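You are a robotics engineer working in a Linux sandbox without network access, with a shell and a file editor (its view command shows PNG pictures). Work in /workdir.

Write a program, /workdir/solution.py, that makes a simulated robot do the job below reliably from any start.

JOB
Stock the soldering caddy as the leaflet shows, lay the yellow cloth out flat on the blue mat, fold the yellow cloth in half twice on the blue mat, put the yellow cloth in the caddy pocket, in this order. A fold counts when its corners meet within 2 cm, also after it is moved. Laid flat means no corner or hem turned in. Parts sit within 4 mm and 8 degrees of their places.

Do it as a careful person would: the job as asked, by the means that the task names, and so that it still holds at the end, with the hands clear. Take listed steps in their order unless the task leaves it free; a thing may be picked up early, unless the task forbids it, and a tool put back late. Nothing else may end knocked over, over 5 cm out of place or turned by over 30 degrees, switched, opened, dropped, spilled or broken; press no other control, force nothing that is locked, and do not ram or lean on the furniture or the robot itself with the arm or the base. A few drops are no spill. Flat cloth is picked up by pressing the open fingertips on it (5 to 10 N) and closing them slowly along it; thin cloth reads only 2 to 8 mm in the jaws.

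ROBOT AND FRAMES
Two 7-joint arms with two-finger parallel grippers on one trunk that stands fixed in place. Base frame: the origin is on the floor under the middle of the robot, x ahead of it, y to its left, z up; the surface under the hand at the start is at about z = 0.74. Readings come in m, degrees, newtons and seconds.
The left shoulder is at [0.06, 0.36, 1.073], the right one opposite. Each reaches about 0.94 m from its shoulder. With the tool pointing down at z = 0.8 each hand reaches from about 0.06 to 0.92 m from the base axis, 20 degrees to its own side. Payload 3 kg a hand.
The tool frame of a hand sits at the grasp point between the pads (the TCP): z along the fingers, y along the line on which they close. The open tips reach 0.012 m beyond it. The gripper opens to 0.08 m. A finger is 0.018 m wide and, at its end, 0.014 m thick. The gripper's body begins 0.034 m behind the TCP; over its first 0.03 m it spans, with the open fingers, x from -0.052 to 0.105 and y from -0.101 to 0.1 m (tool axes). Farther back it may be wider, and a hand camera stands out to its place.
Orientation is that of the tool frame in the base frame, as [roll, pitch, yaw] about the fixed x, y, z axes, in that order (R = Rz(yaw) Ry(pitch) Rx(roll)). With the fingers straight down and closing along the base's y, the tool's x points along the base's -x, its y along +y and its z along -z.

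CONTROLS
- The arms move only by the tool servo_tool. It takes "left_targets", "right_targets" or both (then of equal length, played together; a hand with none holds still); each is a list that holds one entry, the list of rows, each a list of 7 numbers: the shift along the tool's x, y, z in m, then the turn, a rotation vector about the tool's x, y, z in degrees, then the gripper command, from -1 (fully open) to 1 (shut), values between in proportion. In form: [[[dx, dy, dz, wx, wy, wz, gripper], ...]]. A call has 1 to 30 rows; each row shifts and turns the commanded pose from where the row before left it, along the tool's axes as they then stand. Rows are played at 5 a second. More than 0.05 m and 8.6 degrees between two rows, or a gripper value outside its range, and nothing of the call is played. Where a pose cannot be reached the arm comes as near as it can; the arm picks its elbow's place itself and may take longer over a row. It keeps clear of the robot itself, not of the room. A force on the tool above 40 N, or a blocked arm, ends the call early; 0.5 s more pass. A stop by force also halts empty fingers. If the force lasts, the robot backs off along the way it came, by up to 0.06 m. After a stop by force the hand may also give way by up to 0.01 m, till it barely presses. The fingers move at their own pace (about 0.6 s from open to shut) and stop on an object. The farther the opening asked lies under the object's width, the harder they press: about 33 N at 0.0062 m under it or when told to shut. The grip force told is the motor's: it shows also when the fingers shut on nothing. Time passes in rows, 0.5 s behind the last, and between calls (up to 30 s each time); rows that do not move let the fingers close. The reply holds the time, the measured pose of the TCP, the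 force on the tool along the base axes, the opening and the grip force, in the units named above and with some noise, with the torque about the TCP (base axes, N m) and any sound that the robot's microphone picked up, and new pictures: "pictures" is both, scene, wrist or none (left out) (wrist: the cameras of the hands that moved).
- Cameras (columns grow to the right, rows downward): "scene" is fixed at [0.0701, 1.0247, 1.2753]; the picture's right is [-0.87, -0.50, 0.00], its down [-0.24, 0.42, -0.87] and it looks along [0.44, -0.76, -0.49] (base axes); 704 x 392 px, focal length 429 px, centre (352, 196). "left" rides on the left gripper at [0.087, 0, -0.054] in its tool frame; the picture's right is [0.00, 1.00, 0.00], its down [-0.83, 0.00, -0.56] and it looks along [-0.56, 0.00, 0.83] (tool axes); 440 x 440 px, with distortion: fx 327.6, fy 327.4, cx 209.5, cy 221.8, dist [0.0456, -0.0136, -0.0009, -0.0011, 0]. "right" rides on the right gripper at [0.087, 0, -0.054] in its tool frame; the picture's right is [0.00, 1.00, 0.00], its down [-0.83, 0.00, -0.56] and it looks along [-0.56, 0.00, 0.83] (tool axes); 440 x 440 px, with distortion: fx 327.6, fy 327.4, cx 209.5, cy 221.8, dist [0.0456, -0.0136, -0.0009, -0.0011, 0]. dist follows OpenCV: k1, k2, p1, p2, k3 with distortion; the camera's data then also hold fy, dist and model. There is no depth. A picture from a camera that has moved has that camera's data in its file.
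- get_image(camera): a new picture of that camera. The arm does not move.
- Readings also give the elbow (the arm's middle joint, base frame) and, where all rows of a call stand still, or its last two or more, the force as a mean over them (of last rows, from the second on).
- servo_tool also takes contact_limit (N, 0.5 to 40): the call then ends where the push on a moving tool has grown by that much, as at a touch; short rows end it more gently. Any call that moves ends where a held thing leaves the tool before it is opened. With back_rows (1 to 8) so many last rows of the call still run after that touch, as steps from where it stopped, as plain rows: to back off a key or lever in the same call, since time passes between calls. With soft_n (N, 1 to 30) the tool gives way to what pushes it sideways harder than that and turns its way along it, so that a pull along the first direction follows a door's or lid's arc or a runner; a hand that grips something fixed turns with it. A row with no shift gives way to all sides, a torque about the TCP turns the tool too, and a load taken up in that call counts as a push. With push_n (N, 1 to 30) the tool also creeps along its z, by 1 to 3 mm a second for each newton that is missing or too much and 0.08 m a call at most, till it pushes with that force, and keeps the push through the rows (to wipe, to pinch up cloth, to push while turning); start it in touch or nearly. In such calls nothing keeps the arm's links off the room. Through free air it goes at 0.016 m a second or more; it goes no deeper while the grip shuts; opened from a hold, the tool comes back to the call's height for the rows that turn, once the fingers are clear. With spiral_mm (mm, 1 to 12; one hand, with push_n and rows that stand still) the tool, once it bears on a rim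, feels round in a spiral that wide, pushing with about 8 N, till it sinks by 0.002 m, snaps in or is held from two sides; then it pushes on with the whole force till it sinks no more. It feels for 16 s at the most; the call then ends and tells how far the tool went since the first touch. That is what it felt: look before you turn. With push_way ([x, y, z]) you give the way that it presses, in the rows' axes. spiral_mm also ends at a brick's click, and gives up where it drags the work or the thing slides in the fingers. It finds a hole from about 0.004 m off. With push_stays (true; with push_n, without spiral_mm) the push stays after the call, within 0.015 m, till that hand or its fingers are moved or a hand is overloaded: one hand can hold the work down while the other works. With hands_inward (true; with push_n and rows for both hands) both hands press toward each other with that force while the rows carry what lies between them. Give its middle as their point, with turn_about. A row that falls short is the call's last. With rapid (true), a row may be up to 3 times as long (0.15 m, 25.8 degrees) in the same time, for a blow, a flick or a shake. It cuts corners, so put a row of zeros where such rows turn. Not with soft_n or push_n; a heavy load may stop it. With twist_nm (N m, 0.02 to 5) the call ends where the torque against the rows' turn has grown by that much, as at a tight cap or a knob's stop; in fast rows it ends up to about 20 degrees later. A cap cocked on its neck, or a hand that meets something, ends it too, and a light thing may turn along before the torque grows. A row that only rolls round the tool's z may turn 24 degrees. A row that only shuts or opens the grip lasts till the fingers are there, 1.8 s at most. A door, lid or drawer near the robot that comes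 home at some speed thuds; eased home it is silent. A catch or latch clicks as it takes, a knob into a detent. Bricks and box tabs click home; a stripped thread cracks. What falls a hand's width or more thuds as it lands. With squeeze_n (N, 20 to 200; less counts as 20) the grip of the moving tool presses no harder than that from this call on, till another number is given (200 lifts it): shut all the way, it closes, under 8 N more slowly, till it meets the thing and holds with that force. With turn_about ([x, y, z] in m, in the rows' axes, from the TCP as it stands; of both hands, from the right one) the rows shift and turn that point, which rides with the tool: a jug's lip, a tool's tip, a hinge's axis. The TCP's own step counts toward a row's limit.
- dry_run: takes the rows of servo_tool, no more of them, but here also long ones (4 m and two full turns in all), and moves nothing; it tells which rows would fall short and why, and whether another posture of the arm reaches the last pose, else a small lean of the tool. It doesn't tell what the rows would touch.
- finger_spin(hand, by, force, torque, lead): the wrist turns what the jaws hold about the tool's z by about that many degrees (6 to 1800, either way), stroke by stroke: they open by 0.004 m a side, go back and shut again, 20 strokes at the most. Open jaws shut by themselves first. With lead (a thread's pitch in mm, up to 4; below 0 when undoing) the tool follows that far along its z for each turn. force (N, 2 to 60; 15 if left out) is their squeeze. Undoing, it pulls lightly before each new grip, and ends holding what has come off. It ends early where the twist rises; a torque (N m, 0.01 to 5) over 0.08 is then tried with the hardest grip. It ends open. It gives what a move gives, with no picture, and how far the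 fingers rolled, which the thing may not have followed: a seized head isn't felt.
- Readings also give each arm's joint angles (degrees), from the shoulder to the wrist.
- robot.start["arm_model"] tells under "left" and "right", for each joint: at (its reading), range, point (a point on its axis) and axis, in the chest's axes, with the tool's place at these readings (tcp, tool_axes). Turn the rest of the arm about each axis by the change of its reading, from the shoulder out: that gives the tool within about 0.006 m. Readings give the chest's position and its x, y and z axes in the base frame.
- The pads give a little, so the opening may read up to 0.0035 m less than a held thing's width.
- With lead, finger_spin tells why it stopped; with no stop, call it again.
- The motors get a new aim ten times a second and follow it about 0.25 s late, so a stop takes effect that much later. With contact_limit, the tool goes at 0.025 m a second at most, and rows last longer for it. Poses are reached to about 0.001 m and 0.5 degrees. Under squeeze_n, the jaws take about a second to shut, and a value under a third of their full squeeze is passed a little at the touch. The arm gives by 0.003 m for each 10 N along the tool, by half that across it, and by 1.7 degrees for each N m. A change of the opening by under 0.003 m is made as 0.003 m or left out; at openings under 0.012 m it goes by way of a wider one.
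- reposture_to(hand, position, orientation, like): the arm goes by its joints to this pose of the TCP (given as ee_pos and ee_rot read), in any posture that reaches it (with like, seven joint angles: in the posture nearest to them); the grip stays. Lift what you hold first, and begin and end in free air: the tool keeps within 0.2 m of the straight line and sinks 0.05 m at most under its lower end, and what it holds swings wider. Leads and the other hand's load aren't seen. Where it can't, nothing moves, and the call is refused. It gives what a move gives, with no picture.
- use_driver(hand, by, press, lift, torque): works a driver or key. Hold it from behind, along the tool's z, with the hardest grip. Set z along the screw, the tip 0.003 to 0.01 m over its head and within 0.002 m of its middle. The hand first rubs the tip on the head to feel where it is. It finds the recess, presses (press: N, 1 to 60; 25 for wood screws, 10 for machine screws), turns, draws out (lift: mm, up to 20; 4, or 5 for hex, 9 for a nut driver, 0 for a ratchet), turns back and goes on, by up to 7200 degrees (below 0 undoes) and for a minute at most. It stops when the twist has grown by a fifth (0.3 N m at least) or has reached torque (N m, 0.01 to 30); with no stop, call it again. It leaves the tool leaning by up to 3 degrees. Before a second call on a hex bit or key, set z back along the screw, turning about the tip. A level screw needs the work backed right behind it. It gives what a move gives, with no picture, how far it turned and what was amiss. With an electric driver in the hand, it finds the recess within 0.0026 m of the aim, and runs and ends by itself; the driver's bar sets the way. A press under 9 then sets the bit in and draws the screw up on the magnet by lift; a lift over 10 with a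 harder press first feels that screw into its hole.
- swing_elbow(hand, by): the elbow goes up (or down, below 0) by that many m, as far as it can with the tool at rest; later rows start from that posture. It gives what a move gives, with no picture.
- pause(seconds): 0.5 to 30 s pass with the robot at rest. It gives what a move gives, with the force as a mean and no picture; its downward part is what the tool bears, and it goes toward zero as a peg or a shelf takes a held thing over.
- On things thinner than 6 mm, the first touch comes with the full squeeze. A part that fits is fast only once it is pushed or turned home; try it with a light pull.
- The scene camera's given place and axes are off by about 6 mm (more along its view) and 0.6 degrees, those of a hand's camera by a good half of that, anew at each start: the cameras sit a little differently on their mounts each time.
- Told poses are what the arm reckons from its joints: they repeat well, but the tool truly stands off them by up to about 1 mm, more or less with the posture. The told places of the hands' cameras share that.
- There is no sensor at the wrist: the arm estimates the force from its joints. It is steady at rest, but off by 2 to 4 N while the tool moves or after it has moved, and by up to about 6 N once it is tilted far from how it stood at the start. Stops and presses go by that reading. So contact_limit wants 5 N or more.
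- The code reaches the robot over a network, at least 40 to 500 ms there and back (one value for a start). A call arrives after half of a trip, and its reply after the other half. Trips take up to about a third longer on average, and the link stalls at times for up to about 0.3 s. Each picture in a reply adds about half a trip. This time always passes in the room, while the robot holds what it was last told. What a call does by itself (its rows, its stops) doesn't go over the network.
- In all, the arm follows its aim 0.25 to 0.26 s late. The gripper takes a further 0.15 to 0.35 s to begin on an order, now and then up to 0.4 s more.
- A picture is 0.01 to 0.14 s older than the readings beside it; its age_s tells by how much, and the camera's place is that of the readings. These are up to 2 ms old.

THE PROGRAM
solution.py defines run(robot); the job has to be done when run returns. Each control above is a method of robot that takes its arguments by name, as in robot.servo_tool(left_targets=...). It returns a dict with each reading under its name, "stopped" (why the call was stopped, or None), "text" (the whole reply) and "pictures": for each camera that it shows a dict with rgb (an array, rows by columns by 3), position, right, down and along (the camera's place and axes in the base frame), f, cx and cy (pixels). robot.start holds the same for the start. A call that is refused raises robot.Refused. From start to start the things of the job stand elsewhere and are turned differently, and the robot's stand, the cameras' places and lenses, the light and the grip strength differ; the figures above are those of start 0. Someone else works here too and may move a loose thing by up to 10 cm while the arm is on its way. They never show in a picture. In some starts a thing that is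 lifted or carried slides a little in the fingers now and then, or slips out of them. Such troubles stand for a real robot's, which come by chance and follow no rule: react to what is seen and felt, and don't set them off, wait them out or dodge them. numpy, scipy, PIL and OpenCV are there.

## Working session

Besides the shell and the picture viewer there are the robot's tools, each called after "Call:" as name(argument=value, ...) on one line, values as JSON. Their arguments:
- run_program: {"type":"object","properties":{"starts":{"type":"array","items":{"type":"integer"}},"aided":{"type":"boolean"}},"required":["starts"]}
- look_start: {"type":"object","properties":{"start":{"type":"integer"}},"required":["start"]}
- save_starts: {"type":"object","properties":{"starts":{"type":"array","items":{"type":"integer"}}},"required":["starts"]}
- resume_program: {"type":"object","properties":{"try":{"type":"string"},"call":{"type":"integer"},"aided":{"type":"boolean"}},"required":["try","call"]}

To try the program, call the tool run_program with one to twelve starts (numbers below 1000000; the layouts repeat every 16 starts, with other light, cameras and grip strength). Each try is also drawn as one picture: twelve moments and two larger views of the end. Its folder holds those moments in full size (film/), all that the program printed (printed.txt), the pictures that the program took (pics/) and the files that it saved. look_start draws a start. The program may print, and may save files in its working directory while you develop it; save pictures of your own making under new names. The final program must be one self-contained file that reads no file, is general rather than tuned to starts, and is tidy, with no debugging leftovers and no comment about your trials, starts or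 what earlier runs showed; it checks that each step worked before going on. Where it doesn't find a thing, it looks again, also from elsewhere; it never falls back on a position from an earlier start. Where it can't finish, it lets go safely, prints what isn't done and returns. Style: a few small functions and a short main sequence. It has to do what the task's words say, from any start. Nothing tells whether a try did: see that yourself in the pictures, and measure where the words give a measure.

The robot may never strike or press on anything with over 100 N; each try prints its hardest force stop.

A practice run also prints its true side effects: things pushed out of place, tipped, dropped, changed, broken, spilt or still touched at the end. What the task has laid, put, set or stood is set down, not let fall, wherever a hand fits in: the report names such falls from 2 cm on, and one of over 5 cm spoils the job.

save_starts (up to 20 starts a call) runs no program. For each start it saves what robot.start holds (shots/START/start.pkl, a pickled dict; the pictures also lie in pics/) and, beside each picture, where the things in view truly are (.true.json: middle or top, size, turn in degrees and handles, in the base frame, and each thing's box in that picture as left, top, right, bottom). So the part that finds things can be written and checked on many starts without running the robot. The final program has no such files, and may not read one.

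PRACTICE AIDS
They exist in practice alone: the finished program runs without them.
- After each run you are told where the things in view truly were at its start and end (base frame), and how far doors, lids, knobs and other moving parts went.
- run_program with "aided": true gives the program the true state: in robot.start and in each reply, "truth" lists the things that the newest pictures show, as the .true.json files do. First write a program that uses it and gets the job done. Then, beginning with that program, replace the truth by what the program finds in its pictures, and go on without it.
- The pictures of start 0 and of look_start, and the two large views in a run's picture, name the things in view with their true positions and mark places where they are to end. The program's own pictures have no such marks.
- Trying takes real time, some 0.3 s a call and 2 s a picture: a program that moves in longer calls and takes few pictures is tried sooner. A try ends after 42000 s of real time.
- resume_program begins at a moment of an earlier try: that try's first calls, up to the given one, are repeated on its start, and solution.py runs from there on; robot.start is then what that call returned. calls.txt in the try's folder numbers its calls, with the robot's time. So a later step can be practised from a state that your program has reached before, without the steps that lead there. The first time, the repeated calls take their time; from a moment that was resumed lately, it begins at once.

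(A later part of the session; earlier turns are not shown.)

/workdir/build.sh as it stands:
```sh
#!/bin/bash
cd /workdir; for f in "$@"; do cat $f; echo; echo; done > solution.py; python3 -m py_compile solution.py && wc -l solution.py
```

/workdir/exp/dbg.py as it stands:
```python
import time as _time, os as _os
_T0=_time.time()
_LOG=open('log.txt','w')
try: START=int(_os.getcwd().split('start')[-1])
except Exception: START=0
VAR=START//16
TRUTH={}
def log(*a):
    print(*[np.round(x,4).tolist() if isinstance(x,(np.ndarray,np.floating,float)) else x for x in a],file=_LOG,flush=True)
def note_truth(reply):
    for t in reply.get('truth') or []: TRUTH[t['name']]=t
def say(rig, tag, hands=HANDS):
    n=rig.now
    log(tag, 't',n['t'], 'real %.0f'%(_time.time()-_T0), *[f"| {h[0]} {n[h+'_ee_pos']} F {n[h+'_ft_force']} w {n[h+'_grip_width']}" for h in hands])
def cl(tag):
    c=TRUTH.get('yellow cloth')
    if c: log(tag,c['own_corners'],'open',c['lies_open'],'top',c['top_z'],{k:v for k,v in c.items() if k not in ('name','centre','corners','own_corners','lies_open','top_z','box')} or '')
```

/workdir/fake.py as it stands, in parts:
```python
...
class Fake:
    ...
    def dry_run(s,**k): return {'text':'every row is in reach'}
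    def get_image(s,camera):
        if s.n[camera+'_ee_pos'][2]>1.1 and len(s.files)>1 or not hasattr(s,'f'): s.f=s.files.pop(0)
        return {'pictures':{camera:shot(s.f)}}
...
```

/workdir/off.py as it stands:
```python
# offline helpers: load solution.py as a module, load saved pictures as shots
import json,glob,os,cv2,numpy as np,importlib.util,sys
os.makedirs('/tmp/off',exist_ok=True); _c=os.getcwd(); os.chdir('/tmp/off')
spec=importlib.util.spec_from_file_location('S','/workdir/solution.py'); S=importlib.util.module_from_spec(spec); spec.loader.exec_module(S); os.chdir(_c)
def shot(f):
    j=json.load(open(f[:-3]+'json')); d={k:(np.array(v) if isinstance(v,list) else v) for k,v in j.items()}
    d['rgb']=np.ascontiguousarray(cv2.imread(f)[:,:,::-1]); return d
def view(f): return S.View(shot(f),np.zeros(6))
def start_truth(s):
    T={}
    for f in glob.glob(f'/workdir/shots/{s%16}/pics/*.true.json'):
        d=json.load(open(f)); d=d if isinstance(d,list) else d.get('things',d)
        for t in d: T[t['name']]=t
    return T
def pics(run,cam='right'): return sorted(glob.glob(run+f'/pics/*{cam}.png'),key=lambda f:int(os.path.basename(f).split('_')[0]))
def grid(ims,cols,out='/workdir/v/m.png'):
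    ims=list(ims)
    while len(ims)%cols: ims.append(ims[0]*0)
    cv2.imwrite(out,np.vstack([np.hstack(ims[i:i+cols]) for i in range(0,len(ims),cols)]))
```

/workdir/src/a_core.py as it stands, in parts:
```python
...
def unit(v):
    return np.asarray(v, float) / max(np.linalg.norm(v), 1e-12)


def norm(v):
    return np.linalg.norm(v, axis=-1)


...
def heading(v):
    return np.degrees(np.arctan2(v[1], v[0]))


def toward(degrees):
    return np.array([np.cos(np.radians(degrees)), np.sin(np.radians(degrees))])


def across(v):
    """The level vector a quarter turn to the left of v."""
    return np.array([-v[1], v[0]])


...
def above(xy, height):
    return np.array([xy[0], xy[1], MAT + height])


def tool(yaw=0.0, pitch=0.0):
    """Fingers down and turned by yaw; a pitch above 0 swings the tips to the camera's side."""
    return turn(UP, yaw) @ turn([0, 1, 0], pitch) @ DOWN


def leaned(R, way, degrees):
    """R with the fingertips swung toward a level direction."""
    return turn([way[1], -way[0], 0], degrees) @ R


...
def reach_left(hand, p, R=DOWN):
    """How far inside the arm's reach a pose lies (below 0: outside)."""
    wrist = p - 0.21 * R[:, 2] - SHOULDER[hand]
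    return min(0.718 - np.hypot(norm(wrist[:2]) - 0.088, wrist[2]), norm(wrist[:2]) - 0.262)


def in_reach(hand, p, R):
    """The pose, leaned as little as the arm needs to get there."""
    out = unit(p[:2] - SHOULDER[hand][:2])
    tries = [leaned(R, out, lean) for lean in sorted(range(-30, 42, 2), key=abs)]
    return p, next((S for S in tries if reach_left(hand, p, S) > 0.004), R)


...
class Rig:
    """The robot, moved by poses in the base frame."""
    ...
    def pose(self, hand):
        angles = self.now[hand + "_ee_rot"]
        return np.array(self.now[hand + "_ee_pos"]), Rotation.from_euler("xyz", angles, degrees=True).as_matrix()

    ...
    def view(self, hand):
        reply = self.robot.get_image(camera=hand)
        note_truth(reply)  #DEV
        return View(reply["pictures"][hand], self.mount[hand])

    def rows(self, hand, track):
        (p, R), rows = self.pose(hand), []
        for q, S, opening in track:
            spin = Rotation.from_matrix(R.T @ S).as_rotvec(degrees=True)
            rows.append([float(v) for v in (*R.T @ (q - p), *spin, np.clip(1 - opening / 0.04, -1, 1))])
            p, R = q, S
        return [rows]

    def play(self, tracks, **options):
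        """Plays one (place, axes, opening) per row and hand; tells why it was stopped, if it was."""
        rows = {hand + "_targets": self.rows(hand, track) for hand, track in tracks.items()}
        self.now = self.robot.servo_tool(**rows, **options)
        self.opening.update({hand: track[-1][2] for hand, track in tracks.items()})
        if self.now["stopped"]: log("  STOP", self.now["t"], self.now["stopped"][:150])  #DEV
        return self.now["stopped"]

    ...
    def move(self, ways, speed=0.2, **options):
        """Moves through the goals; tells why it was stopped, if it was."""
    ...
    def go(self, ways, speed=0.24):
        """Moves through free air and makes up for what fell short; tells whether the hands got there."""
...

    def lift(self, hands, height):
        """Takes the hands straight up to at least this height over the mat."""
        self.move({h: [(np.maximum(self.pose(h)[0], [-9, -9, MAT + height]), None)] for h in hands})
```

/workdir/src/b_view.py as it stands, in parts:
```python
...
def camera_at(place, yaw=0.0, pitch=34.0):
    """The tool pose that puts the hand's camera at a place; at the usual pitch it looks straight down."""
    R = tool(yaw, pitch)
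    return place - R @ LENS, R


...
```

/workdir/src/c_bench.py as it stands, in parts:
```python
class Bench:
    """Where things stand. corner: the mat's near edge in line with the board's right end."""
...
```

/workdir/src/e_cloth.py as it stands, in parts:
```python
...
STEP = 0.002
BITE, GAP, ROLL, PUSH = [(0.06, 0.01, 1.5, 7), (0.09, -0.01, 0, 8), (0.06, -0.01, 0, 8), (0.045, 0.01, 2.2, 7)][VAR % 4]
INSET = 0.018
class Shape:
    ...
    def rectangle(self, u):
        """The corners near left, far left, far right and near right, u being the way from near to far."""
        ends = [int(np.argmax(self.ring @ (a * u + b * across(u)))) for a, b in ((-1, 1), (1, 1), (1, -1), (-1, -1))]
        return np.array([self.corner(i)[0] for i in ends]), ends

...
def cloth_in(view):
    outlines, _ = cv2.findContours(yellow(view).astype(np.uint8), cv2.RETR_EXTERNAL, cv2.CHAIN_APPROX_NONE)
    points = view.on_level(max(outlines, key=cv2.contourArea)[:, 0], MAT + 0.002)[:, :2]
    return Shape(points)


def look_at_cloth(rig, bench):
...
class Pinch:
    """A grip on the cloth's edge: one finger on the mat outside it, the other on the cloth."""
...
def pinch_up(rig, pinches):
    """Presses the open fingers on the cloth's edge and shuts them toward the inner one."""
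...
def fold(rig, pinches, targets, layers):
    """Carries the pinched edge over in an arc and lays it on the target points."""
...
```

View /workdir/v/m.png

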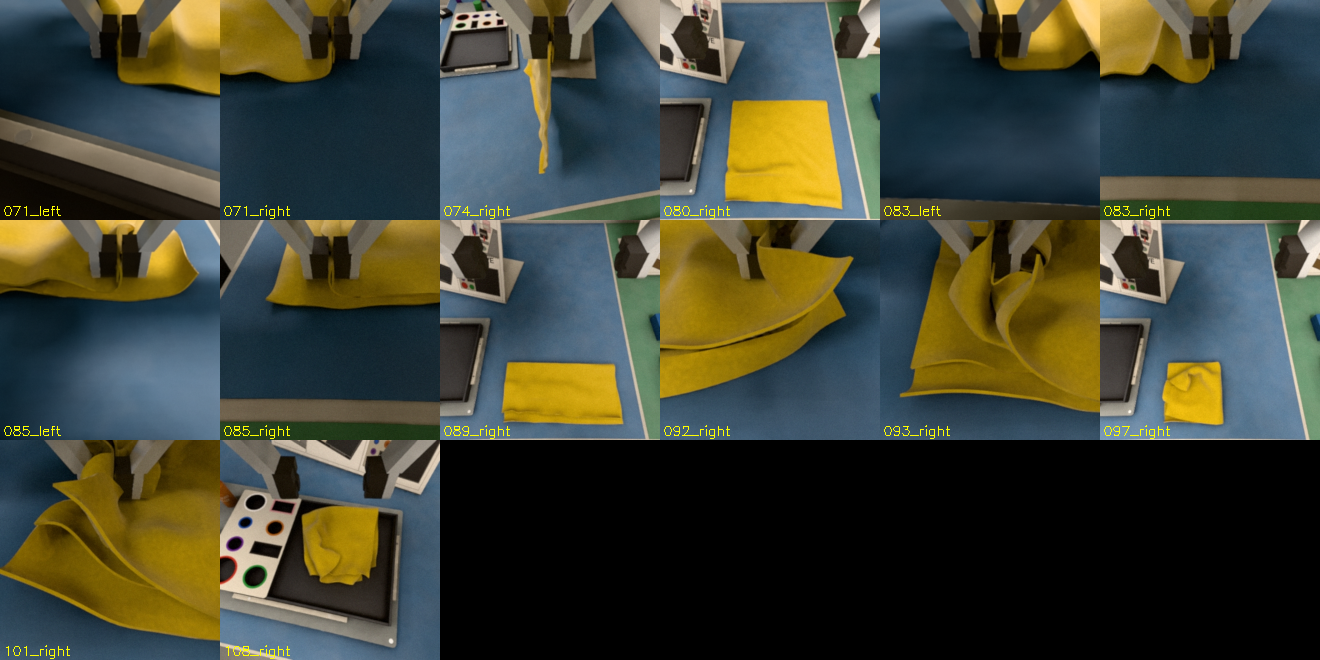

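```bash
cd /workdir
cat > exp/e8.py <<'E'
def joints(rig,tag):
    n=rig.now; log(tag,n['t'],'L',n['left_joint angles'],n['left_elbow'],'R',n['right_joint angles'],n['right_elbow'])
def ok(rig,hand,goals):
    t=rig.robot.dry_run(**{hand+'_targets':rig.rows(hand,goals)})['text']
    return 'every row is in reach' in t, t
def run(robot):
    rig=Rig(robot); c=np.array([0.35,0.0])
    look={"right": [(*camera_at(above(c + [0.075, -0.2], 0.47), 0, 10), 0.08)],"left": [(above(c + [0.14, 0.24], 0.3), tool(-60), 0.08)]}
    rig.go(look); joints(rig,'look')
    if START==0:
        for k in range(2):
            rig.go({'right':[(above([.67,-.34],.1),tool(90))],'left':[(above([.65,-.1],.1),tool(-90))]}); joints(rig,'far')
            rig.go({'right':[(above([.68,-.34],.34),tool(90))],'left':[(above([.66,-.08],.34),tool(-90))]}); joints(rig,'hang')
            rig.go({'right':[(above([.40,-.335],.06),tool(80))],'left':[(above([.37,-.07],.06),tool(-90))]}); joints(rig,'near')
            rig.go({'right':[(above([.34,-.335],.06),tool(80)),(above([.34,-.335],.16),tool(80))],'left':[(above([.31,-.07],.06),tool(-90)),(above([.31,-.07],.16),tool(-90))]}); joints(rig,'up')
            rig.move(look); joints(rig,'look'); log(rig.now['text'][:500])
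            rig.go({'left':look['left']}); rig.go({'right':look['right']}); joints(rig,'look2'); log(rig.now['text'][:300])
        return
    P={1:(.62,-.3),2:(.42,-.3),3:(.62,-.3),4:(.42,-.3)}[START]; lean=0 if START<3 else 18
    for line in (30,60,90,120,150):
        w=toward(line)
        rig.go({'right':[(above(P,.08),leaned(tool(line),w,lean))]}); joints(rig,'right')
        res=[]
        for d in (.30,.26,.22,.18,.15,.12):
            R=leaned(tool(line-180),-w,lean); p=above(P+w*d,.08); p,R=in_reach('left',p,R)
            good,t=ok(rig,'left',[(p+[0,.15,.1],R,.08),(p,R,.08)]); res.append((d,good,t[t.find('('):][:80] if not good else ''))
            if not good and 'other arm' in t: break
        log(line,[r for r in res if r[1]][-1:],res[-1])
E
./build.sh src/a_core.py src/b_view.py exp/dbg.py src/c_bench.py src/e_cloth.py exp/e8.py && python3 -c "import off" && cat fake.py | head -50
```

```text
620 solution.py
# smoke test: a robot that only integrates rows and hands out saved pictures
from off import *
import pickle
from scipy.spatial.transform import Rotation as Ro
class Fake:
    class Refused(Exception): pass
    def __init__(s,start,files):
        s.start=pickle.load(open(f'/workdir/shots/{start%16}/start.pkl','rb')); s.start['truth']=list(start_truth(start).values()); s.n=dict(s.start); s.files=list(files); s.calls=0
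    def servo_tool(s,**k):
        s.calls+=1; n=dict(s.n)
        for h in('left','right'):
            if h+'_targets' in k:
                rows=k[h+'_targets'][0]; assert 1<=len(rows)<=30,len(rows)
                p=np.array(n[h+'_ee_pos']); R=Ro.from_euler('xyz',n[h+'_ee_rot'],degrees=True)
                for r in rows:
                    assert np.linalg.norm(r[:3])<=.05 and np.linalg.norm(r[3:6])<=8.6,r
                    p=p+R.apply(r[:3]); R=R*Ro.from_rotvec(r[3:6],degrees=True); assert p[2]>.7525,p
                n[h+'_ee_pos']=p.round(4).tolist(); n[h+'_ee_rot']=R.as_euler('xyz',degrees=True).round(2).tolist(); n[h+'_grip_width']=max(.002,(1-r[6])*.04)
        if 'left_targets' in k and 'right_targets' in k: assert len(k['left_targets'][0])==len(k['right_targets'][0])
        n['t']=round(n['t']+len(rows)/5+.7,1); s.n=n; return n
    def dry_run(s,**k): return {'text':'every row is in reach'}
    def get_image(s,camera):
        if s.n[camera+'_ee_pos'][2]>1.1 and len(s.files)>1 or not hasattr(s,'f'): s.f=s.files.pop(0)
        return {'pictures':{camera:shot(s.f)}}
if __name__=='__main__':
    r=Fake(2,[f'runs/009_start2/pics/{k:03d}_right.png' for k in (7,19,33,57,57,80,80,80,80)])
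    S.run(r); print(r.calls,r.n['t']); print(open('/tmp/off/log.txt').read()[-1500:])
```

Call:
run_program(starts=[0,1,2,3,4])

```text
start 0: the program ran to its end; ended at 35 s after 15 calls; force stops 0; side effects: none; picture: runs/011_start0/film.png
truly, at the start (base frame, m): cleaner bottle middle [0.698, 0.386, 0.796], turned -94.0 degrees; flux bottle middle [0.765, 0.28, 0.78], turned 42.0 degrees; solder paste jar middle [0.619, 0.386, 0.772], turned -90.0 degrees; solder tube middle [0.535, 0.329, 0.789], turned -87.0 degrees; tip tinner pot middle [0.555, 0.386, 0.767], turned -90.0 degrees; solder mask bottle middle [0.407, 0.283, 0.752], turned 90.0 degrees; swab box middle [0.486, 0.417, 0.788], turned 84.0 degrees; braid box middle [0.491, 0.32, 0.776], turned -90.0 degrees; yellow cloth middle [0.544, -0.3, 0.756], its own corners [[0.636, -0.247, 0.742], [0.602, -0.327, 0.741], [0.504, -0.332, 0.741], [0.467, -0.223, 0.741]], 32% lying open; blue mat top [0.795, 0.095, 0.74], turned 90.0 degrees; caddy pocket top [0.585, 0.041, 0.754], turned -90.0 degrees; soldering caddy middle [0.585, 0.104, 0.761], turned -90.0 degrees; caddy board middle [0.585, 0.17, 0.75], turned -90.0 degrees; caddy leaflet middle [0.909, -0.014, 0.873], turned -92.0 degrees
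truly, at the end (base frame, m): cleaner bottle middle [0.698, 0.386, 0.796], turned -94.0 degrees; flux bottle middle [0.765, 0.28, 0.78], turned 42.0 degrees; solder paste jar middle [0.619, 0.386, 0.772], turned -90.0 degrees; solder tube middle [0.535, 0.329, 0.789], turned -87.0 degrees; tip tinner pot middle [0.555, 0.386, 0.767], turned -90.0 degrees; solder mask bottle middle [0.407, 0.283, 0.752], turned 90.0 degrees; swab box middle [0.486, 0.417, 0.788], turned 84.0 degrees; braid box middle [0.491, 0.32, 0.776], turned -90.0 degrees; yellow cloth middle [0.544, -0.3, 0.756], its own corners [[0.636, -0.247, 0.742], [0.602, -0.327, 0.741], [0.504, -0.332, 0.741], [0.467, -0.223, 0.741]], 32% lying open; blue mat top [0.795, 0.095, 0.74], turned 90.0 degrees; caddy pocket top [0.585, 0.041, 0.754], turned -90.0 degrees; soldering caddy middle [0.585, 0.104, 0.761], turned -90.0 degrees; caddy board middle [0.585, 0.17, 0.75], turned -90.0 degrees
truly, parts that move: brown carton left bottom flap turns from 90 (shut) to 0 (open) degrees: 0 at the start, 0 to 0 on the way, 0 at the end

start 1: the program ran to its end; ended at 17 s after 32 calls; force stops 0; side effects: none; picture: runs/011_start1/film.png
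truly, at the start (base frame, m): cleaner bottle middle [0.62, 0.485, 0.796], turned 93.0 degrees; flux bottle middle [0.615, 0.404, 0.79], turned -68.0 degrees; solder paste jar middle [0.519, 0.408, 0.772], turned -145.0 degrees; solder tube middle [0.556, 0.461, 0.789], turned -54.0 degrees; tip tinner pot middle [0.533, 0.529, 0.765], turned -121.0 degrees; solder mask bottle middle [0.408, 0.534, 0.776], turned 127.0 degrees; swab box middle [0.638, 0.538, 0.778], turned 165.0 degrees; braid box middle [0.36, 0.431, 0.749], turned -52.0 degrees; yellow cloth middle [0.592, -0.141, 0.757], its own corners [[0.702, -0.122, 0.744], [0.647, -0.193, 0.741], [0.547, -0.156, 0.741], [0.551, -0.037, 0.741]], 28% lying open; blue mat top [0.745, 0.195, 0.74], turned 90.0 degrees; caddy pocket top [0.535, 0.141, 0.754], turned -90.0 degrees; soldering caddy middle [0.535, 0.204, 0.761], turned -90.0 degrees; caddy board middle [0.535, 0.27, 0.75], turned -90.0 degrees; caddy leaflet middle [0.871, 0.162, 0.873], turned -104.0 degrees
truly, at the end (base frame, m): cleaner bottle middle [0.62, 0.485, 0.796], turned 93.0 degrees; flux bottle middle [0.615, 0.404, 0.79], turned -68.0 degrees; solder paste jar middle [0.519, 0.408, 0.772], turned -145.0 degrees; solder tube middle [0.556, 0.461, 0.789], turned -54.0 degrees; tip tinner pot middle [0.533, 0.529, 0.765], turned -121.0 degrees; solder mask bottle middle [0.408, 0.534, 0.776], turned 127.0 degrees; swab box middle [0.638, 0.538, 0.778], turned 165.0 degrees; braid box middle [0.36, 0.431, 0.749], turned -52.0 degrees; yellow cloth middle [0.592, -0.141, 0.757], its own corners [[0.702, -0.122, 0.744], [0.647, -0.193, 0.741], [0.547, -0.156, 0.741], [0.551, -0.037, 0.741]], 28% lying open; blue mat top [0.745,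 0.195, 0.74], turned 90.0 degrees; caddy pocket top [0.535, 0.141, 0.754], turned -90.0 degrees; soldering caddy middle [0.535, 0.204, 0.761], turned -90.0 degrees; caddy board middle [0.535, 0.27, 0.75], turned -90.0 degrees; brown carton left bottom flap middle [0.435, -0.67, 0.748], turned to 0.0 degrees (shut 90.0, open 0.0); caddy leaflet middle [0.871, 0.162, 0.873], turned -104.0 degrees
truly, parts that move: brown carton left wall turns from 90 (shut) to 0 (open) degrees: 2 at the start, 2 to 2 on the way, 2 at the end; brown carton left bottom flap turns from 90 (shut) to 0 (open) degrees: 0 at the start, 0 to 0 on the way, 0 at the end

start 2: the program ran to its end; ended at 14 s after 33 calls; force stops 0; side effects: none; picture: runs/011_start2/film.png
truly, at the start (base frame, m): cleaner bottle middle [0.662, 0.561, 0.796], turned 57.0 degrees; flux bottle middle [0.697, 0.436, 0.78], turned -138.0 degrees; solder paste jar middle [0.571, 0.524, 0.772], turned -102.0 degrees; solder tube middle [0.462, 0.589, 0.779], turned 14.0 degrees; tip tinner pot middle [0.505, 0.536, 0.767], turned -90.0 degrees; solder mask bottle middle [0.591, 0.586, 0.776], turned 178.0 degrees; swab box middle [0.417, 0.637, 0.752], turned 169.0 degrees; braid box middle [0.359, 0.456, 0.749], turned 122.0 degrees; yellow cloth middle [0.565, -0.078, 0.758], its own corners [[0.669, -0.064, 0.745], [0.614, -0.122, 0.741], [0.529, -0.1, 0.741], [0.509, 0.001, 0.741]], 29% lying open; blue mat top [0.745, 0.245, 0.74], turned 90.0 degrees; caddy pocket top [0.535, 0.191, 0.754], turned -90.0 degrees; soldering caddy middle [0.535, 0.254, 0.761], turned -90.0 degrees; caddy board middle [0.535, 0.32, 0.75], turned -90.0 degrees; caddy leaflet middle [0.862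, 0.332, 0.873], turned -91.0 degrees
truly, at the end (base frame, m): cleaner bottle middle [0.662, 0.561, 0.796], turned 57.0 degrees; flux bottle middle [0.697, 0.436, 0.78], turned -138.0 degrees; solder paste jar middle [0.571, 0.524, 0.772], turned -102.0 degrees; solder tube middle [0.462, 0.589, 0.779], turned 14.0 degrees; tip tinner pot middle [0.505, 0.536, 0.767], turned -90.0 degrees; solder mask bottle middle [0.591, 0.586, 0.776], turned 178.0 degrees; swab box middle [0.417, 0.637, 0.752], turned 169.0 degrees; braid box middle [0.359, 0.456, 0.749], turned 122.0 degrees; yellow cloth middle [0.565, -0.078, 0.758], its own corners [[0.669, -0.064, 0.745], [0.614, -0.122, 0.741], [0.529, -0.1, 0.741], [0.509, 0.001, 0.741]], 29% lying open; blue mat top [0.745, 0.245, 0.74], turned 90.0 degrees; caddy pocket top [0.535, 0.191, 0.754], turned -90.0 degrees; logger box middle [0.475, -0.46, 0.76], turned -87.0 degrees; servo box middle [0.635, -0.46, 0.757], turned -87.0 degrees; soldering caddy middle [0.535, 0.254, 0.761], turned -90.0 degrees; caddy board middle [0.535, 0.32, 0.75], turned -90.0 degrees; brown carton left bottom flap middle [0.435, -0.62, 0.748], turned to 0.0 degrees (shut 90.0, open 0.0)
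truly, parts that move: brown carton left bottom flap turns from 90 (shut) to 0 (open) degrees: 0 at the start, 0 to 0 on the way, 0 at the end

start 3: the program ran to its end; ended at 19 s after 36 calls; force stops 0; side effects: none; picture: runs/011_start3/film.png
truly, at the start (base frame, m): cleaner bottle middle [0.581, 0.386, 0.796], turned -90.0 degrees; flux bottle middle [0.676, 0.287, 0.754], turned 89.0 degrees; solder paste jar middle [0.514, 0.46, 0.757], turned 4.0 degrees; solder tube middle [0.579, 0.439, 0.779], turned 136.0 degrees; tip tinner pot middle [0.454, 0.431, 0.764], turned -66.0 degrees; solder mask bottle middle [0.436, 0.347, 0.786], turned -58.0 degrees; swab box middle [0.502, 0.327, 0.788], turned 70.0 degrees; braid box middle [0.372, 0.38, 0.776], turned -116.0 degrees; yellow cloth middle [0.447, -0.254, 0.762], its own corners [[0.544, -0.235, 0.741], [0.485, -0.3, 0.741], [0.408, -0.291, 0.741], [0.458, -0.149, 0.76]], 22% lying open; blue mat top [0.695, 0.095, 0.74], turned 90.0 degrees; caddy pocket top [0.485, 0.041, 0.754], turned -90.0 degrees; soldering caddy middle [0.485, 0.104, 0.761], turned -90.0 degrees; caddy board middle [0.485, 0.17, 0.75], turned -90.0 degrees; caddy leaflet middle [0.793, -0.002, 0.873], turned -83.0 degrees
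truly, at the end (base frame, m): cleaner bottle middle [0.581, 0.386, 0.796], turned -90.0 degrees; flux bottle middle [0.676, 0.287, 0.754], turned 89.0 degrees; solder paste jar middle [0.514, 0.46, 0.757], turned 4.0 degrees; solder tube middle [0.579, 0.439, 0.779], turned 136.0 degrees; tip tinner pot middle [0.454, 0.431, 0.764], turned -66.0 degrees; solder mask bottle middle [0.436, 0.347, 0.786], turned -58.0 degrees; swab box middle [0.502, 0.327, 0.788], turned 70.0 degrees; braid box middle [0.372, 0.38, 0.776], turned -116.0 degrees; yellow cloth middle [0.447, -0.254, 0.762], its own corners [[0.544, -0.235, 0.741], [0.485, -0.3, 0.741], [0.408, -0.291, 0.741], [0.458, -0.149, 0.76]], 22% lying open; blue mat top [0.695, 0.095, 0.74], turned 90.0 degrees; caddy pocket top [0.485, 0.041, 0.754], turned -90.0 degrees; soldering caddy middle [0.485, 0.104, 0.761], turned -90.0 degrees; caddy board middle [0.485, 0.17, 0.75], turned -90.0 degrees; servo box middle [0.585, -0.61, 0.757], turned -87.0 degrees; caddy leaflet middle [0.793, -0.002, 0.873], turned -83.0 degrees; logger box middle [0.425, -0.61, 0.76], turned -87.0 degrees

start 4: the program ran to its end; ended at 13 s after 35 calls; force stops 0; side effects: none; picture: runs/011_start4/film.png
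truly, at the start (base frame, m): cleaner bottle middle [0.535, 0.547, 0.76], turned -11.0 degrees; flux bottle middle [0.585, 0.339, 0.78], turned -31.0 degrees; solder paste jar middle [0.469, 0.436, 0.772], turned -90.0 degrees; solder tube middle [0.492, 0.521, 0.75], turned 180.0 degrees; tip tinner pot middle [0.376, 0.491, 0.762], turned 155.0 degrees; solder mask bottle middle [0.308, 0.431, 0.786], turned -23.0 degrees; swab box middle [0.26, 0.533, 0.761], turned -48.0 degrees; braid box middle [0.28, 0.377, 0.772], turned 175.0 degrees; yellow cloth middle [0.441, -0.191, 0.756], its own corners [[0.527, -0.11, 0.743], [0.511, -0.207, 0.741], [0.411, -0.235, 0.741], [0.356, -0.118, 0.751]], 32% lying open; blue mat top [0.645, 0.145, 0.74], turned 90.0 degrees; caddy pocket top [0.435, 0.091, 0.754], turned -90.0 degrees; soldering caddy middle [0.435, 0.154, 0.761], turned -90.0 degrees; caddy board middle [0.435, 0.22, 0.75], turned -90.0 degrees
truly, at the end (base frame, m): cleaner bottle middle [0.535, 0.547, 0.76], turned -11.0 degrees; flux bottle middle [0.585, 0.339, 0.78], turned -31.0 degrees; solder paste jar middle [0.469, 0.436, 0.772], turned -90.0 degrees; solder tube middle [0.492, 0.521, 0.75], turned 180.0 degrees; tip tinner pot middle [0.376, 0.491, 0.762], turned 155.0 degrees; solder mask bottle middle [0.308, 0.431, 0.786], turned -23.0 degrees; swab box middle [0.26, 0.533, 0.761], turned -48.0 degrees; braid box middle [0.28, 0.377, 0.772], turned 175.0 degrees; yellow cloth middle [0.441, -0.191, 0.756], its own corners [[0.527, -0.11, 0.743], [0.511, -0.207, 0.741], [0.411, -0.235, 0.741], [0.356, -0.118, 0.751]], 32% lying open; blue mat top [0.645, 0.145, 0.74], turned 90.0 degrees; caddy pocket top [0.435, 0.091, 0.754],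 turned -90.0 degrees; logger box middle [0.375, -0.56, 0.76], turned -87.0 degrees; soldering caddy middle [0.435, 0.154, 0.761], turned -90.0 degrees; caddy board middle [0.435, 0.22, 0.75], turned -90.0 degrees; caddy leaflet middle [0.772, 0.101, 0.873], turned -106.0 degrees; brown carton left top flap middle [0.495, -0.72, 0.748], turned to 0.0 degrees (shut 90.0, open 0.0)
truly, parts that move: brown carton left wall turns from 90 (shut) to 0 (open) degrees: 2 at the start, 2 to 2 on the way, 2 at the end; brown carton left top flap turns from 90 (shut) to 0 (open) degrees: 0 at the start, 0 to 0 on the way, 0 at the end
```

```bash
cd /workdir && cut -c1-520 runs/011_start0/log.txt; for s in 1 2 3 4; do echo == $s; grep -v "^look" runs/011_start$s/log.txt | sed "s/L \[.*R \[/R [/" | cut -c1-200; done
```

```text
look 2.4 L [11.1, -15.4, 4.4, 140.4, 1.5, 54.9, -45.5] [0.0541, 0.3548, 1.399] R [17.8, -10.2, 0.8, 118.0, 3.3, 81.5, 17.6] [0.0841, -0.3511, 1.3991]
far 6.3 L [29.2, 52.7, 12.5, 73.0, -12.2, 55.6, -46.1] [0.3129, 0.198, 1.2001] R [2.7, 29.5, -0.9, 114.1, 0.6, 36.8, -88.1] [0.287, -0.351, 1.3072]
hang 8.8 L [27.5, 40.0, 14.7, 59.7, -9.6, 81.5, -49.7] [0.2849, 0.22, 1.2639] R [1.7, 12.1, 0.1, 101.5, 0.1, 66.5, -88.3] [0.2069, -0.3552, 1.365]
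near 11.3 L [36.4, 26.5, 16.1, 130.1, -16.5, 24.9, -24.4] [0.2169, 0.216, 1.32] R [2.9, 7.3, 0.6, 165.5, -1.1, 6.7, -75.5] [0.182, -0.353, 1.3759]
up 15.1 L [35.9, 8.1, 23.6, 137.9, -5.9, 34.6, -25.6] [0.1371, 0.263, 1.3751] R [136.5, 49.8, -114.4, 172.0, 59.7, 53.5, -114.5] [-0.047, -0.1541, 1.3028]
look 18.1 L [13.8, -14.8, 1.7, 139.7, 0.6, 55.6, -45.3] [0.0579, 0.3581, 1.4] R [104.5, 53.7, -113.1, 113.9, 44.8, 102.1, -18.1] [0.0741, -0.1131, 1.2861]
t: 18.1
left_ee_pos: [0.4912, 0.24, 1.0404]
left_ee_rot: [-179.6, -0.3, 119.6]
left_ft_force: [-0.6, -1.6, -0.4]
left_ft_torque: [0.2, -0.06, -0.02]
left_grip_width: 0.08
left_gripper_force: 0.1
left_joint angles: [13.8, -14.8, 1.7, 139.7, 0.6, 55.6, -45.3]
left_elbow: [0.0579, 0.3581, 1.4]
right_ee_pos: [0.5022, -0.2008, 1.142]
right_ee_rot: [-179.9, -9.8, 179.7]
right_ft_force: [-0.9, 1.1, 1.2]
right_ft_torque: [-0.31, -0.22, 0.01]
right_grip_width: 0.08
right_gripper_force: 0.0
right_joint an
look2 19.6 L [13.8, -15.4, 1.8, 140.4, 0.6, 54.7, -44.6] [0.055, 0.358, 1.3999] R [104.7, 53.6, -113.1, 114.1, 44.9, 102.1, -18.3] [0.0741, -0.1131, 1.2858]
t: 19.6
left_ee_pos: [0.4898, 0.2395, 1.0403]
left_ee_rot: [179.8, 0.2, 120.1]
left_ft_force: [0.3, -0.3, -1.0]
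left_ft_torque: [0.0, 0.08, -0.09]
left_grip_width: 0.08
left_gripper_force: 0.0
left_joint angles: [13.8, -15.4, 1.8, 140.4, 0.6, 54.7, -44.6]
left_elbow: [0.055, 0.358, 1.3999]
right_ee_
far 23.5 L [31.7, 52.3, 8.8, 73.4, -8.5, 55.0, -48.0] [0.3088, 0.192, 1.202] R [55.7, 51.5, -59.1, 109.9, 55.9, 53.9, -121.8] [0.2728, -0.1739, 1.2369]
hang 26.1 L [30.3, 39.8, 10.1, 59.6, -6.5, 81.2, -50.9] [0.2811, 0.2142, 1.264] R [65.1, 37.9, -79.5, 98.9, 38.1, 76.6, -112.3] [0.2201, -0.207, 1.3129]
near 28.4 L [41.1, 26.1, 11.5, 130.5, -13.2, 24.4, -26.6] [0.2081, 0.2081, 1.3211] R [90.7, 32.5, -68.6, 158.2, 75.8, 30.9, -127.6] [0.135, -0.164, 1.324]
up 30.2 L [40.8, 7.9, 18.5, 137.7, -3.9, 34.8, -27.6] [0.134, 0.261, 1.3752] R [137.2, 48.6, -115.5, 172.1, 58.6, 52.4, -113.5] [-0.046, -0.1601, 1.3091]
look 33.1 L [18.4, -15.4, -2.6, 140.0, -0.9, 55.5, -43.4] [0.0568, 0.3651, 1.4] R [104.7, 52.5, -112.5, 113.6, 44.0, 101.9, -17.6] [0.075, -0.1168, 1.2899]
t: 33.1
left_ee_pos: [0.4894, 0.2391, 1.042]
left_ee_rot: [-179.9, -0.1, 120.2]
left_ft_force: [-0.7, -1.0, -0.4]
left_ft_torque: [0.13, 0.02, 0.04]
left_grip_width: 0.08
left_gripper_force: 0.0
left_joint angles: [18.4, -15.4, -2.6, 140.0, -0.9, 55.5, -43.4]
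left_elbow: [0.0568, 0.3651, 1.4]
right_ee_pos: [0.5027, -0.2004, 1.1415]
right_ee_rot: [-179.9, -10.3, 179.8]
right_ft_force: [-2.6, -0.2, 0.6]
right_ft_torque: [-0.12, -0.29, -0.12]
right_grip_width: 0.08
right_gripper_force: 0.0
right_jo
look2 34.7 L [18.3, -15.0, -2.6, 140.1, -1.0, 55.1, -43.4] [0.0588, 0.3638, 1.3999] R [105.1, 52.6, -112.9, 113.8, 44.0, 101.9, -17.8] [0.0731, -0.117, 1.2908]
t: 34.7
left_ee_pos: [0.4907, 0.2396, 1.0392]
left_ee_rot: [-180.0, -0.2, 120.2]
left_ft_force: [-1.7, -1.0, 0.7]
left_ft_torque: [0.21, -0.02, 0.04]
left_grip_width: 0.08
left_gripper_force: 0.1
left_joint angles: [18.3, -15.0, -2.6, 140.1, -1.0, 55.1, -43.4]
left_elbow: [0.0588, 0.3638, 1.3999]
ri
== 1
right 5.3 R [11.4, 26.4, -5.1, 124.0, 4.2, 30.0, -26.7] [0.272, -0.3251, 1.3192]
30 [] (0.12, False, '(row 2: the arm would meet the other arm; short by 0.031 m and 0.0 degrees; no c')
right 8.2 R [5.1, 26.1, 1.1, 124.5, -1.0, 29.2, -53.6] [0.272, -0.3399, 1.321]
60 [(0.18, True, '')] (0.15, False, '(row 2: the arm would meet the other arm; short by 0.011 m and 0.0 degrees; no c')
right 10.9 R [0.8, 26.3, 5.1, 124.0, -5.0, 30.0, -80.2] [0.2738, -0.3501, 1.3198]
90 [(0.15, True, '')] (0.12, False, '(row 2: the arm would meet the other arm; short by 0.023 m and 0.0 degrees; no c')
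right 13.8 R [-5.9, 27.0, 11.4, 123.8, -9.8, 30.2, -107.3] [0.2761, -0.366, 1.3181]
120 [(0.18, True, '')] (0.15, False, '(row 2: the arm would meet the other arm; short by 0.03 m and 0.0 degrees; no cl')
right 16.4 R [-11.8, 27.5, 17.1, 123.6, -15.5, 31.0, -133.2] [0.2758, -0.3811, 1.3171]
150 [(0.22, True, '')] (0.18, False, '(row 2: the arm would meet the other arm; short by 0.052 m and 0.0 degrees; no c')
== 2
right 6.0 R [14.6, 4.6, -4.9, 162.0, 1.6, 13.4, -21.7] [0.166, -0.3399, 1.3809]
30 [(0.12, True, '')] (0.12, True, '')
right 8.0 R [11.0, 4.7, -1.5, 161.9, 0.1, 13.5, -50.8] [0.166, -0.342, 1.381]
60 [(0.12, True, '')] (0.12, True, '')
right 10.0 R [7.5, 4.5, 1.8, 162.0, -1.4, 13.6, -79.4] [0.1658, -0.344, 1.3821]
90 [(0.12, True, '')] (0.12, True, '')
right 12.0 R [3.5, 4.6, 5.5, 162.2, -1.5, 12.8, -109.4] [0.1669, -0.3461, 1.381]
120 [(0.18, True, '')] (0.15, False, '(row 2: the arm would meet the other arm; short by 0.035 m and 0.0 degrees; no c')
right 13.9 R [-0.5, 4.7, 9.2, 161.8, -1.9, 13.8, -139.3] [0.1669, -0.348, 1.3811]
150 [(0.22, True, '')] (0.18, False, '(row 2: the arm would meet the other arm; short by 0.062 m and 0.0 degrees; no c')
== 3
right 5.0 R [-3.8, 25.5, 11.5, 133.2, 24.0, 5.7, -47.5] [0.27, -0.3571, 1.3231]
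30 [] (0.12, False, '(row 2: the arm is stretched; short by 0.015 m and 0.0 degrees; no clear posture')
right 8.1 R [-18.9, 27.3, 23.6, 130.2, 17.6, 15.5, -75.5] [0.2711, -0.3981, 1.3189]
60 [(0.12, True, '')] (0.12, True, '')
right 11.2 R [-25.8, 30.1, 28.5, 124.3, 9.1, 29.3, -98.5] [0.276, -0.421, 1.3099]
90 [(0.12, True, '')] (0.12, True, '')
right 14.3 R [-27.3, 33.4, 30.3, 117.6, -1.4, 41.8, -118.6] [0.2871, -0.4301, 1.298]
120 [(0.12, True, '')] (0.12, True, '')
right 17.4 R [-27.2, 36.8, 32.4, 111.5, -11.5, 52.8, -139.5] [0.2981, -0.4321, 1.2841]
150 [(0.12, True, '')] (0.12, True, '')
== 4
right 5.7 R [57.6, 10.6, -35.7, 155.6, 106.2, 8.3, -111.6] [0.1668, -0.2811, 1.371]
30 [(0.18, True, '')] (0.15, False, '(row 2: the arm would meet the other arm; short by 0.011 m and 0.0 degrees; anot')
right 7.5 R [53.5, 7.4, -37.6, 158.3, 83.1, 17.1, -124.3] [0.1629, -0.305, 1.3779]
60 [(0.12, True, '')] (0.12, True, '')
right 9.3 R [54.3, 7.6, -43.2, 157.3, 60.8, 26.3, -136.0] [0.1651, -0.31, 1.3782]
90 [(0.12, True, '')] (0.12, True, '')
right 11.2 R [51.6, 9.5, -42.8, 154.1, 44.4, 34.0, -151.5] [0.1731, -0.307, 1.3751]
120 [(0.12, True, '')] (0.12, True, '')
right 13.0 R [52.9, 11.5, -43.6, 151.0, 31.3, 39.3, -168.5] [0.179, -0.297, 1.371]
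150 [(0.12, True, '')] (0.12, True, '')
```

```bash
cd /workdir
python3 - <<'E'
from off import *
for s in range(16):
    T=start_truth(s); b=np.array(T['caddy board']['centre'][:2]); c=b-[.185,.25]
    L=T.get('caddy leaflet'); 
    if L:
        m=np.array(L['centre'][:2])-c; yaw=L.get('turn') or L.get('yaw_deg') or [v for k,v in L.items() if 'turn' in k or 'yaw' in k][0]
        sz=L['size']; a=S.toward(yaw); n=S.across(a)
        pts=[m+a*i*sz[0]/2+n*j*sz[1]/2 for i in(-1,1) for j in(-1,1)]
        p=min(pts,key=lambda p:p[0]+p[1]); print(s,c.round(3),'leaflet near-right corner',p.round(3),yaw,sz)
    else: print(s,c.round(3))
E
```

```text
0 [ 0.4  -0.08] leaflet near-right corner [ 0.405 -0.141] -92.0 [0.42, 0.193, 0.265]
1 [0.35 0.02] leaflet near-right corner [ 0.377 -0.038] -104.0 [0.42, 0.193, 0.265]
2 [0.35 0.07] leaflet near-right corner [0.412 0.054] -91.0 [0.42, 0.193, 0.265]
3 [ 0.3  -0.08] leaflet near-right corner [ 0.423 -0.142] -83.0 [0.42, 0.193, 0.265]
4 [ 0.25 -0.03]
5 [ 0.3  -0.08] leaflet near-right corner [0.396 0.036] -98.0 [0.42, 0.193, 0.265]
6 [ 0.35 -0.13] leaflet near-right corner [ 0.416 -0.067] -92.0 [0.42, 0.193, 0.265]
7 [ 0.3  -0.08] leaflet near-right corner [ 0.442 -0.13 ] -83.0 [0.42, 0.193, 0.265]
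8 [ 0.25 -0.03] leaflet near-right corner [ 0.376 -0.105] -98.0 [0.42, 0.193, 0.265]
9 [ 0.3  -0.08] leaflet near-right corner [0.435 0.08 ] -83.0 [0.42, 0.193, 0.265]
10 [ 0.3  -0.13] leaflet near-right corner [0.4   0.054] -93.0 [0.42, 0.193, 0.265]
11 [ 0.35 -0.03] leaflet near-right corner [0.387 0.046] -91.0 [0.42, 0.193, 0.265]
12 [ 0.3  -0.08] leaflet near-right corner [ 0.403 -0.068] -90.0 [0.42, 0.193, 0.265]
13 [ 0.35 -0.08] leaflet near-right corner [0.421 0.039] -91.0 [0.42, 0.193, 0.265]
14 [ 0.3  -0.08] leaflet near-right corner [0.42  0.051] -88.0 [0.42, 0.193, 0.265]
15 [ 0.25 -0.08] leaflet near-right corner [0.426 0.045] -86.0 [0.42, 0.193, 0.265]
```

```bash
cd /workdir && python3 - <<'E'
import re
p='src/a_core.py'; s=open(p).read()
s=s.replace("norm(wrist[:2]) - 0.262)","norm(wrist[:2]) - 0.305)")
s=s.replace('''    def lift(self, hands, height):''','''    def raise_elbow(self, hand):
        """Brings an elbow that has swung aside back up."""
        angles = self.now[hand + "_joint angles"]
        if abs(angles[2]) > 40 and abs(angles[1]) > 15:
            self.now = self.robot.swing_elbow(hand=hand, by=0.25)
            log("  elbow", hand, angles, self.now[hand + "_joint angles"])  #DEV

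    def lift(self, hands, height):''')
open(p,'w').write(s)
p='src/e_cloth.py'; s=open(p).read()
s=s.replace("BITE, GAP, ROLL, PUSH = [(0.06, 0.01, 1.5, 7), (0.09, -0.01, 0, 8), (0.06, -0.01, 0, 8), (0.045, 0.01, 2.2, 7)][VAR % 4]","BITE, GAP, ROLL, PUSH = 0.045, 0.01, 2.2, 7")
open(p,'w').write(s)
E
cat > exp/e9.py <<'E'
TRY=int(_os.path.basename(_os.getcwd())[:3]) if _os.path.basename(_os.getcwd())[:3].isdigit() else 12
def side(rig): rig.robot.get_image(camera='left')
def spread4(tag):
    c=np.array(TRUTH['yellow cloth']['own_corners']); log(tag,'corner spread',max(norm(a-b) for a in c for b in c)); cl(tag)
def centre_pinch(rig,p,yaw,w,push=8):
    rig.go({'right':[(above(p,.1),tool(yaw),w)]})
    rig.move({'right':[(above(p,z),None) for z in (.04,.032,.026,.023)]})
    rig.play({'right':[(*rig.pose('right'),o) for o in np.r_[[w]*4,np.arange(w-.006,.012,-.006),0,0,0]]},push_n=push,pictures='wrist'); say(rig,'centre',['right']); side(rig)
def run(robot):
    global BITE
    rig=Rig(robot); V=TRY%3; log(_os.getcwd(),V)
    bench=Bench(np.array([.535,.27])); u=np.array([1.,0]); v=across(u)
    shape=look_at_cloth(rig,bench)
    (nl,fl,fr,nr),_=shape.rectangle(u); mid=(nl+fl+fr+nr)/4; v=unit(nl+fl-nr-fr); u=-across(v)
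    watch=camera_at(above(mid+[.06,.33],.22),-100,-30)
    rig.go({'left':[watch]})
    if V==0:
        centre_pinch(rig,mid,heading(u),.04); p=rig.pose('right')[0][:2]
        rig.move({'right':[(above(p,.08),None),(above(p,.18),None)]},.1,pictures='wrist'); side(rig)
        rig.move({'right':[(above(p+v*.06,.18),None),(above(p+v*.06,.145),None),(above(p-v*.03,.06),None),(above(p-v*.065,.026),None)]},.1,pictures='wrist'); side(rig)
        rig.play({'right':[(rig.pose('right')[0]+np.r_[-v*s,up],rig.pose('right')[1],o) for s,up,o in [(0,0,.03),(0,0,.03),(.011,0,.03),(.024,.003,.03),(.035,.02,.03),(.04,.07,.04),(.04,.11,.04)]]}); side(rig); spine=-v
    elif V==1:
        BITE=.03
        fold(rig,[Pinch('right',(nr+fr)/2,-v,-u)],[(nl+fl)/2],4); side(rig); spine=-v
    else:
        BITE=.04; g=Pinch('right',(nl+fl)/2,v,-u); pinch_up(rig,[g]); side(rig)
        start=rig.pose('right')[0][:2]; end=(nr+fr)/2+v*(BITE+.002)
        rig.move({'right':[(above(start+(end-start)*(1-np.cos(a))/2,.016+.032*a/np.pi+.38*norm(end-start)*np.sin(a)),leaned(tool(g.yaw),v,38*a/np.pi)) for a in np.linspace(0,np.pi,15)[1:]]},.12,pictures='wrist'); side(rig)
        p,R=rig.pose('right')
        rig.play({'right':[(p+np.r_[-v*s,up],R,o) for s,up,o in [(0,0,.024),(0,0,.024),(0,0,.024),(.012,0,.024),(.026,.004,.024),(.04,.012,.024),(.05,.04,.024),(.05,.085,.024)]]}); side(rig); spine=v
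    rig.go({"right": [(*camera_at(above(bench.corner + [0.075, -0.2], 0.35), 0, 10), 0.08)]}); shape=cloth_in(rig.view('right')); spread4('twice')
    (nl,fl,fr,nr),_=shape.rectangle(u); BITE=.04
    grip=Pinch('right',(nl+fl)/2 if spine@v>0 else (nr+fr)/2,spine,-u); pinch_up(rig,[grip]); side(rig)
    rig.go({'left':[camera_at(above(bench.pocket+[.0,.33],.25),-90,-25)]})
    way=np.array([1.,0]); R=tool(90); end=bench.pocket-way*(.074-BITE)
    if (spine@v>0): way=-way; end=bench.pocket-way*(.074-BITE)
    rig.go({'right':[(above(grip.end-spine*.02,.05),None),(above(shape.middle,.17),None),(above(end+way*.11,.19),R)]},.14); side(rig)
    rig.move({'right':[(above(end+way*s,z),R) for s,z in ((.11,.15),(.02,.06),(0,.042))]},.1,pictures='wrist'); side(rig)
    steps=[(0,0,.03),(0,0,.03),(0,0,.03),(.011,0,.03),(.024,.003,.03),(.03,.03,.03),(.03,.07,.04)]
    rig.play({'right':[(rig.pose('right')[0]+np.r_[-way*s,up],R,o) for s,up,o in steps]}); side(rig)
    rig.go({'right':[camera_at(above(bench.pocket-[.1,0],.35),0,15)]}); rig.view('right'); spread4('pocket')
E
./build.sh src/a_core.py src/b_view.py exp/dbg.py src/c_bench.py src/e_cloth.py exp/e9.py && sed -n 85,90p runs/010_start49/calls.txt
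```

```text
640 solution.py
```

Call:
resume_program(try="010_start49", call=88, aided=true)

```text
refused: call: 1 to 83 in that try
```

```bash
cd /workdir && sed -n '55,83p' runs/010_start49/calls.txt | tr '\n' ';'
```

```text
55 146.0 s servo_tool;56 146.2 s get_image;57 150.1 s servo_tool;58 157.7 s servo_tool;59 162.9 s servo_tool;60 163.0 s get_image;61 167.5 s servo_tool;62 169.2 s servo_tool;63 172.9 s servo_tool;64 176.6 s servo_tool;65 180.0 s servo_tool;66 184.8 s servo_tool;67 185.0 s get_image;68 187.3 s servo_tool;69 189.1 s servo_tool;70 192.9 s servo_tool;71 196.4 s servo_tool;72 200.9 s servo_tool;73 202.9 s servo_tool;74 203.1 s get_image;75 205.2 s servo_tool;76 206.9 s servo_tool;77 211.6 s servo_tool;78 216.3 s servo_tool;79 217.2 s servo_tool;80 220.1 s servo_tool;81 222.1 s servo_tool;82 225.6 s servo_tool;83 225.7 s get_image;
```

Call:
resume_program(try="010_start49", call=66, aided=true)

```text
start 49: the program crashed; ended at 202 s after 12 calls; force stops 1, the hardest at 75 N; side effects: none; picture: runs/012_start49/film.png
truly, at the start (base frame, m): cleaner bottle middle [0.62, 0.485, 0.796], turned 93.0 degrees; flux bottle middle [0.615, 0.404, 0.79], turned -68.0 degrees; solder paste jar middle [0.519, 0.408, 0.772], turned -145.0 degrees; solder tube middle [0.556, 0.461, 0.789], turned -54.0 degrees; tip tinner pot middle [0.533, 0.529, 0.765], turned -121.0 degrees; solder mask bottle middle [0.408, 0.534, 0.776], turned 127.0 degrees; swab box middle [0.638, 0.538, 0.778], turned 165.0 degrees; braid box middle [0.36, 0.431, 0.749], turned -52.0 degrees; yellow cloth middle [0.592, -0.141, 0.757], its own corners [[0.702, -0.122, 0.744], [0.647, -0.193, 0.741], [0.547, -0.156, 0.741], [0.551, -0.037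, 0.741]], 28% lying open; blue mat top [0.745, 0.195, 0.74], turned 90.0 degrees; caddy pocket top [0.535, 0.141, 0.754], turned -90.0 degrees; soldering caddy middle [0.535, 0.204, 0.761], turned -90.0 degrees; caddy board middle [0.535, 0.27, 0.75], turned -90.0 degrees
truly, at the end (base frame, m): cleaner bottle middle [0.62, 0.485, 0.796], turned 93.0 degrees; flux bottle middle [0.615, 0.404, 0.79], turned -68.0 degrees; solder paste jar middle [0.519, 0.408, 0.772], turned -145.0 degrees; solder tube middle [0.556, 0.461, 0.789], turned -54.0 degrees; tip tinner pot middle [0.533, 0.529, 0.765], turned -121.0 degrees; solder mask bottle middle [0.408, 0.534, 0.776], turned 127.0 degrees; swab box middle [0.638, 0.538, 0.778], turned 165.0 degrees; braid box middle [0.36, 0.431, 0.749], turned -52.0 degrees; yellow cloth middle [0.456, -0.198, 0.744], its own corners [[0.381, -0.347, 0.746], [0.386, -0.059, 0.754], [0.405, -0.052, 0.752], [0.394, -0.338, 0.757]], 51% lying open; blue mat top [0.745, 0.195, 0.74], turned 90.0 degrees; caddy pocket top [0.535, 0.141, 0.754], turned -90.0 degrees; logger box middle [0.475, -0.51, 0.76], turned -87.0 degrees; soldering caddy middle [0.535, 0.204, 0.761], turned -90.0 degrees; servo box middle [0.635, -0.51, 0.757], turned -87.0 degrees; caddy board middle [0.535, 0.27, 0.75], turned -90.0 degrees; brown carton left bottom flap middle [0.435, -0.67, 0.748], turned to 0.0 degrees (shut 90.0, open 0.0)
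truly, parts that move: brown carton left top flap turns from 90 (shut) to 0 (open) degrees: 0 at the start, 0 to 0 on the way, 0 at the end; brown carton left wall turns from 90 (shut) to 0 (open) degrees: 2 at the start, 2 to 2 on the way, 2 at the end; brown carton left bottom flap turns from 90 (shut) to 0 (open) degrees: 0 at the start, 0 to 0 on the way, 0 at the end; brown carton front bottom flap turns from 90 (shut) to 0 (open) degrees: 0 at the start, 0 to 0 on the way, 0 at the end
Traceback (most recent call last):
  File "solution.py", line 618, in run
    rig.play({'right':[(rig.pose('right')[0]+np.r_[-v*s,up],rig.pose('right')[1],o) for s,up,o in [(0,0,.03),(0,0,.03),(.011,0,.03),(.024,.003,.03),(.035,.02,.03),(.04,.07,.04),(.04,.11,.04)]]}); side(rig); spine=-v
    ~~~~~~~~^^^^^^^^^^^^^^^^^^^^^^^^^^^^^^^^^^^^^^^^^^^^^^^^^^^^^^^^^^^^^^^^^^^^^^^^^^^^^^^^^^^^^^^^^^^^^^^^^^^^^^^^^^^^^^^^^^^^^^^^^^^^^^^^^^^^^^^^^^^^^^^^^^^^^^^^^^^^^^^^^^^^^^^^^^^^^^^^^^^^^^
  File "solution.py", line 125, in play
    self.now = self.robot.servo_tool(**rows, **options)
               ~~~~~~~~~~~~~~~~~~~~~^^^^^^^^^^^^^^^^^^^
Refused: row 6 steps farther than a row can; nothing moved
```

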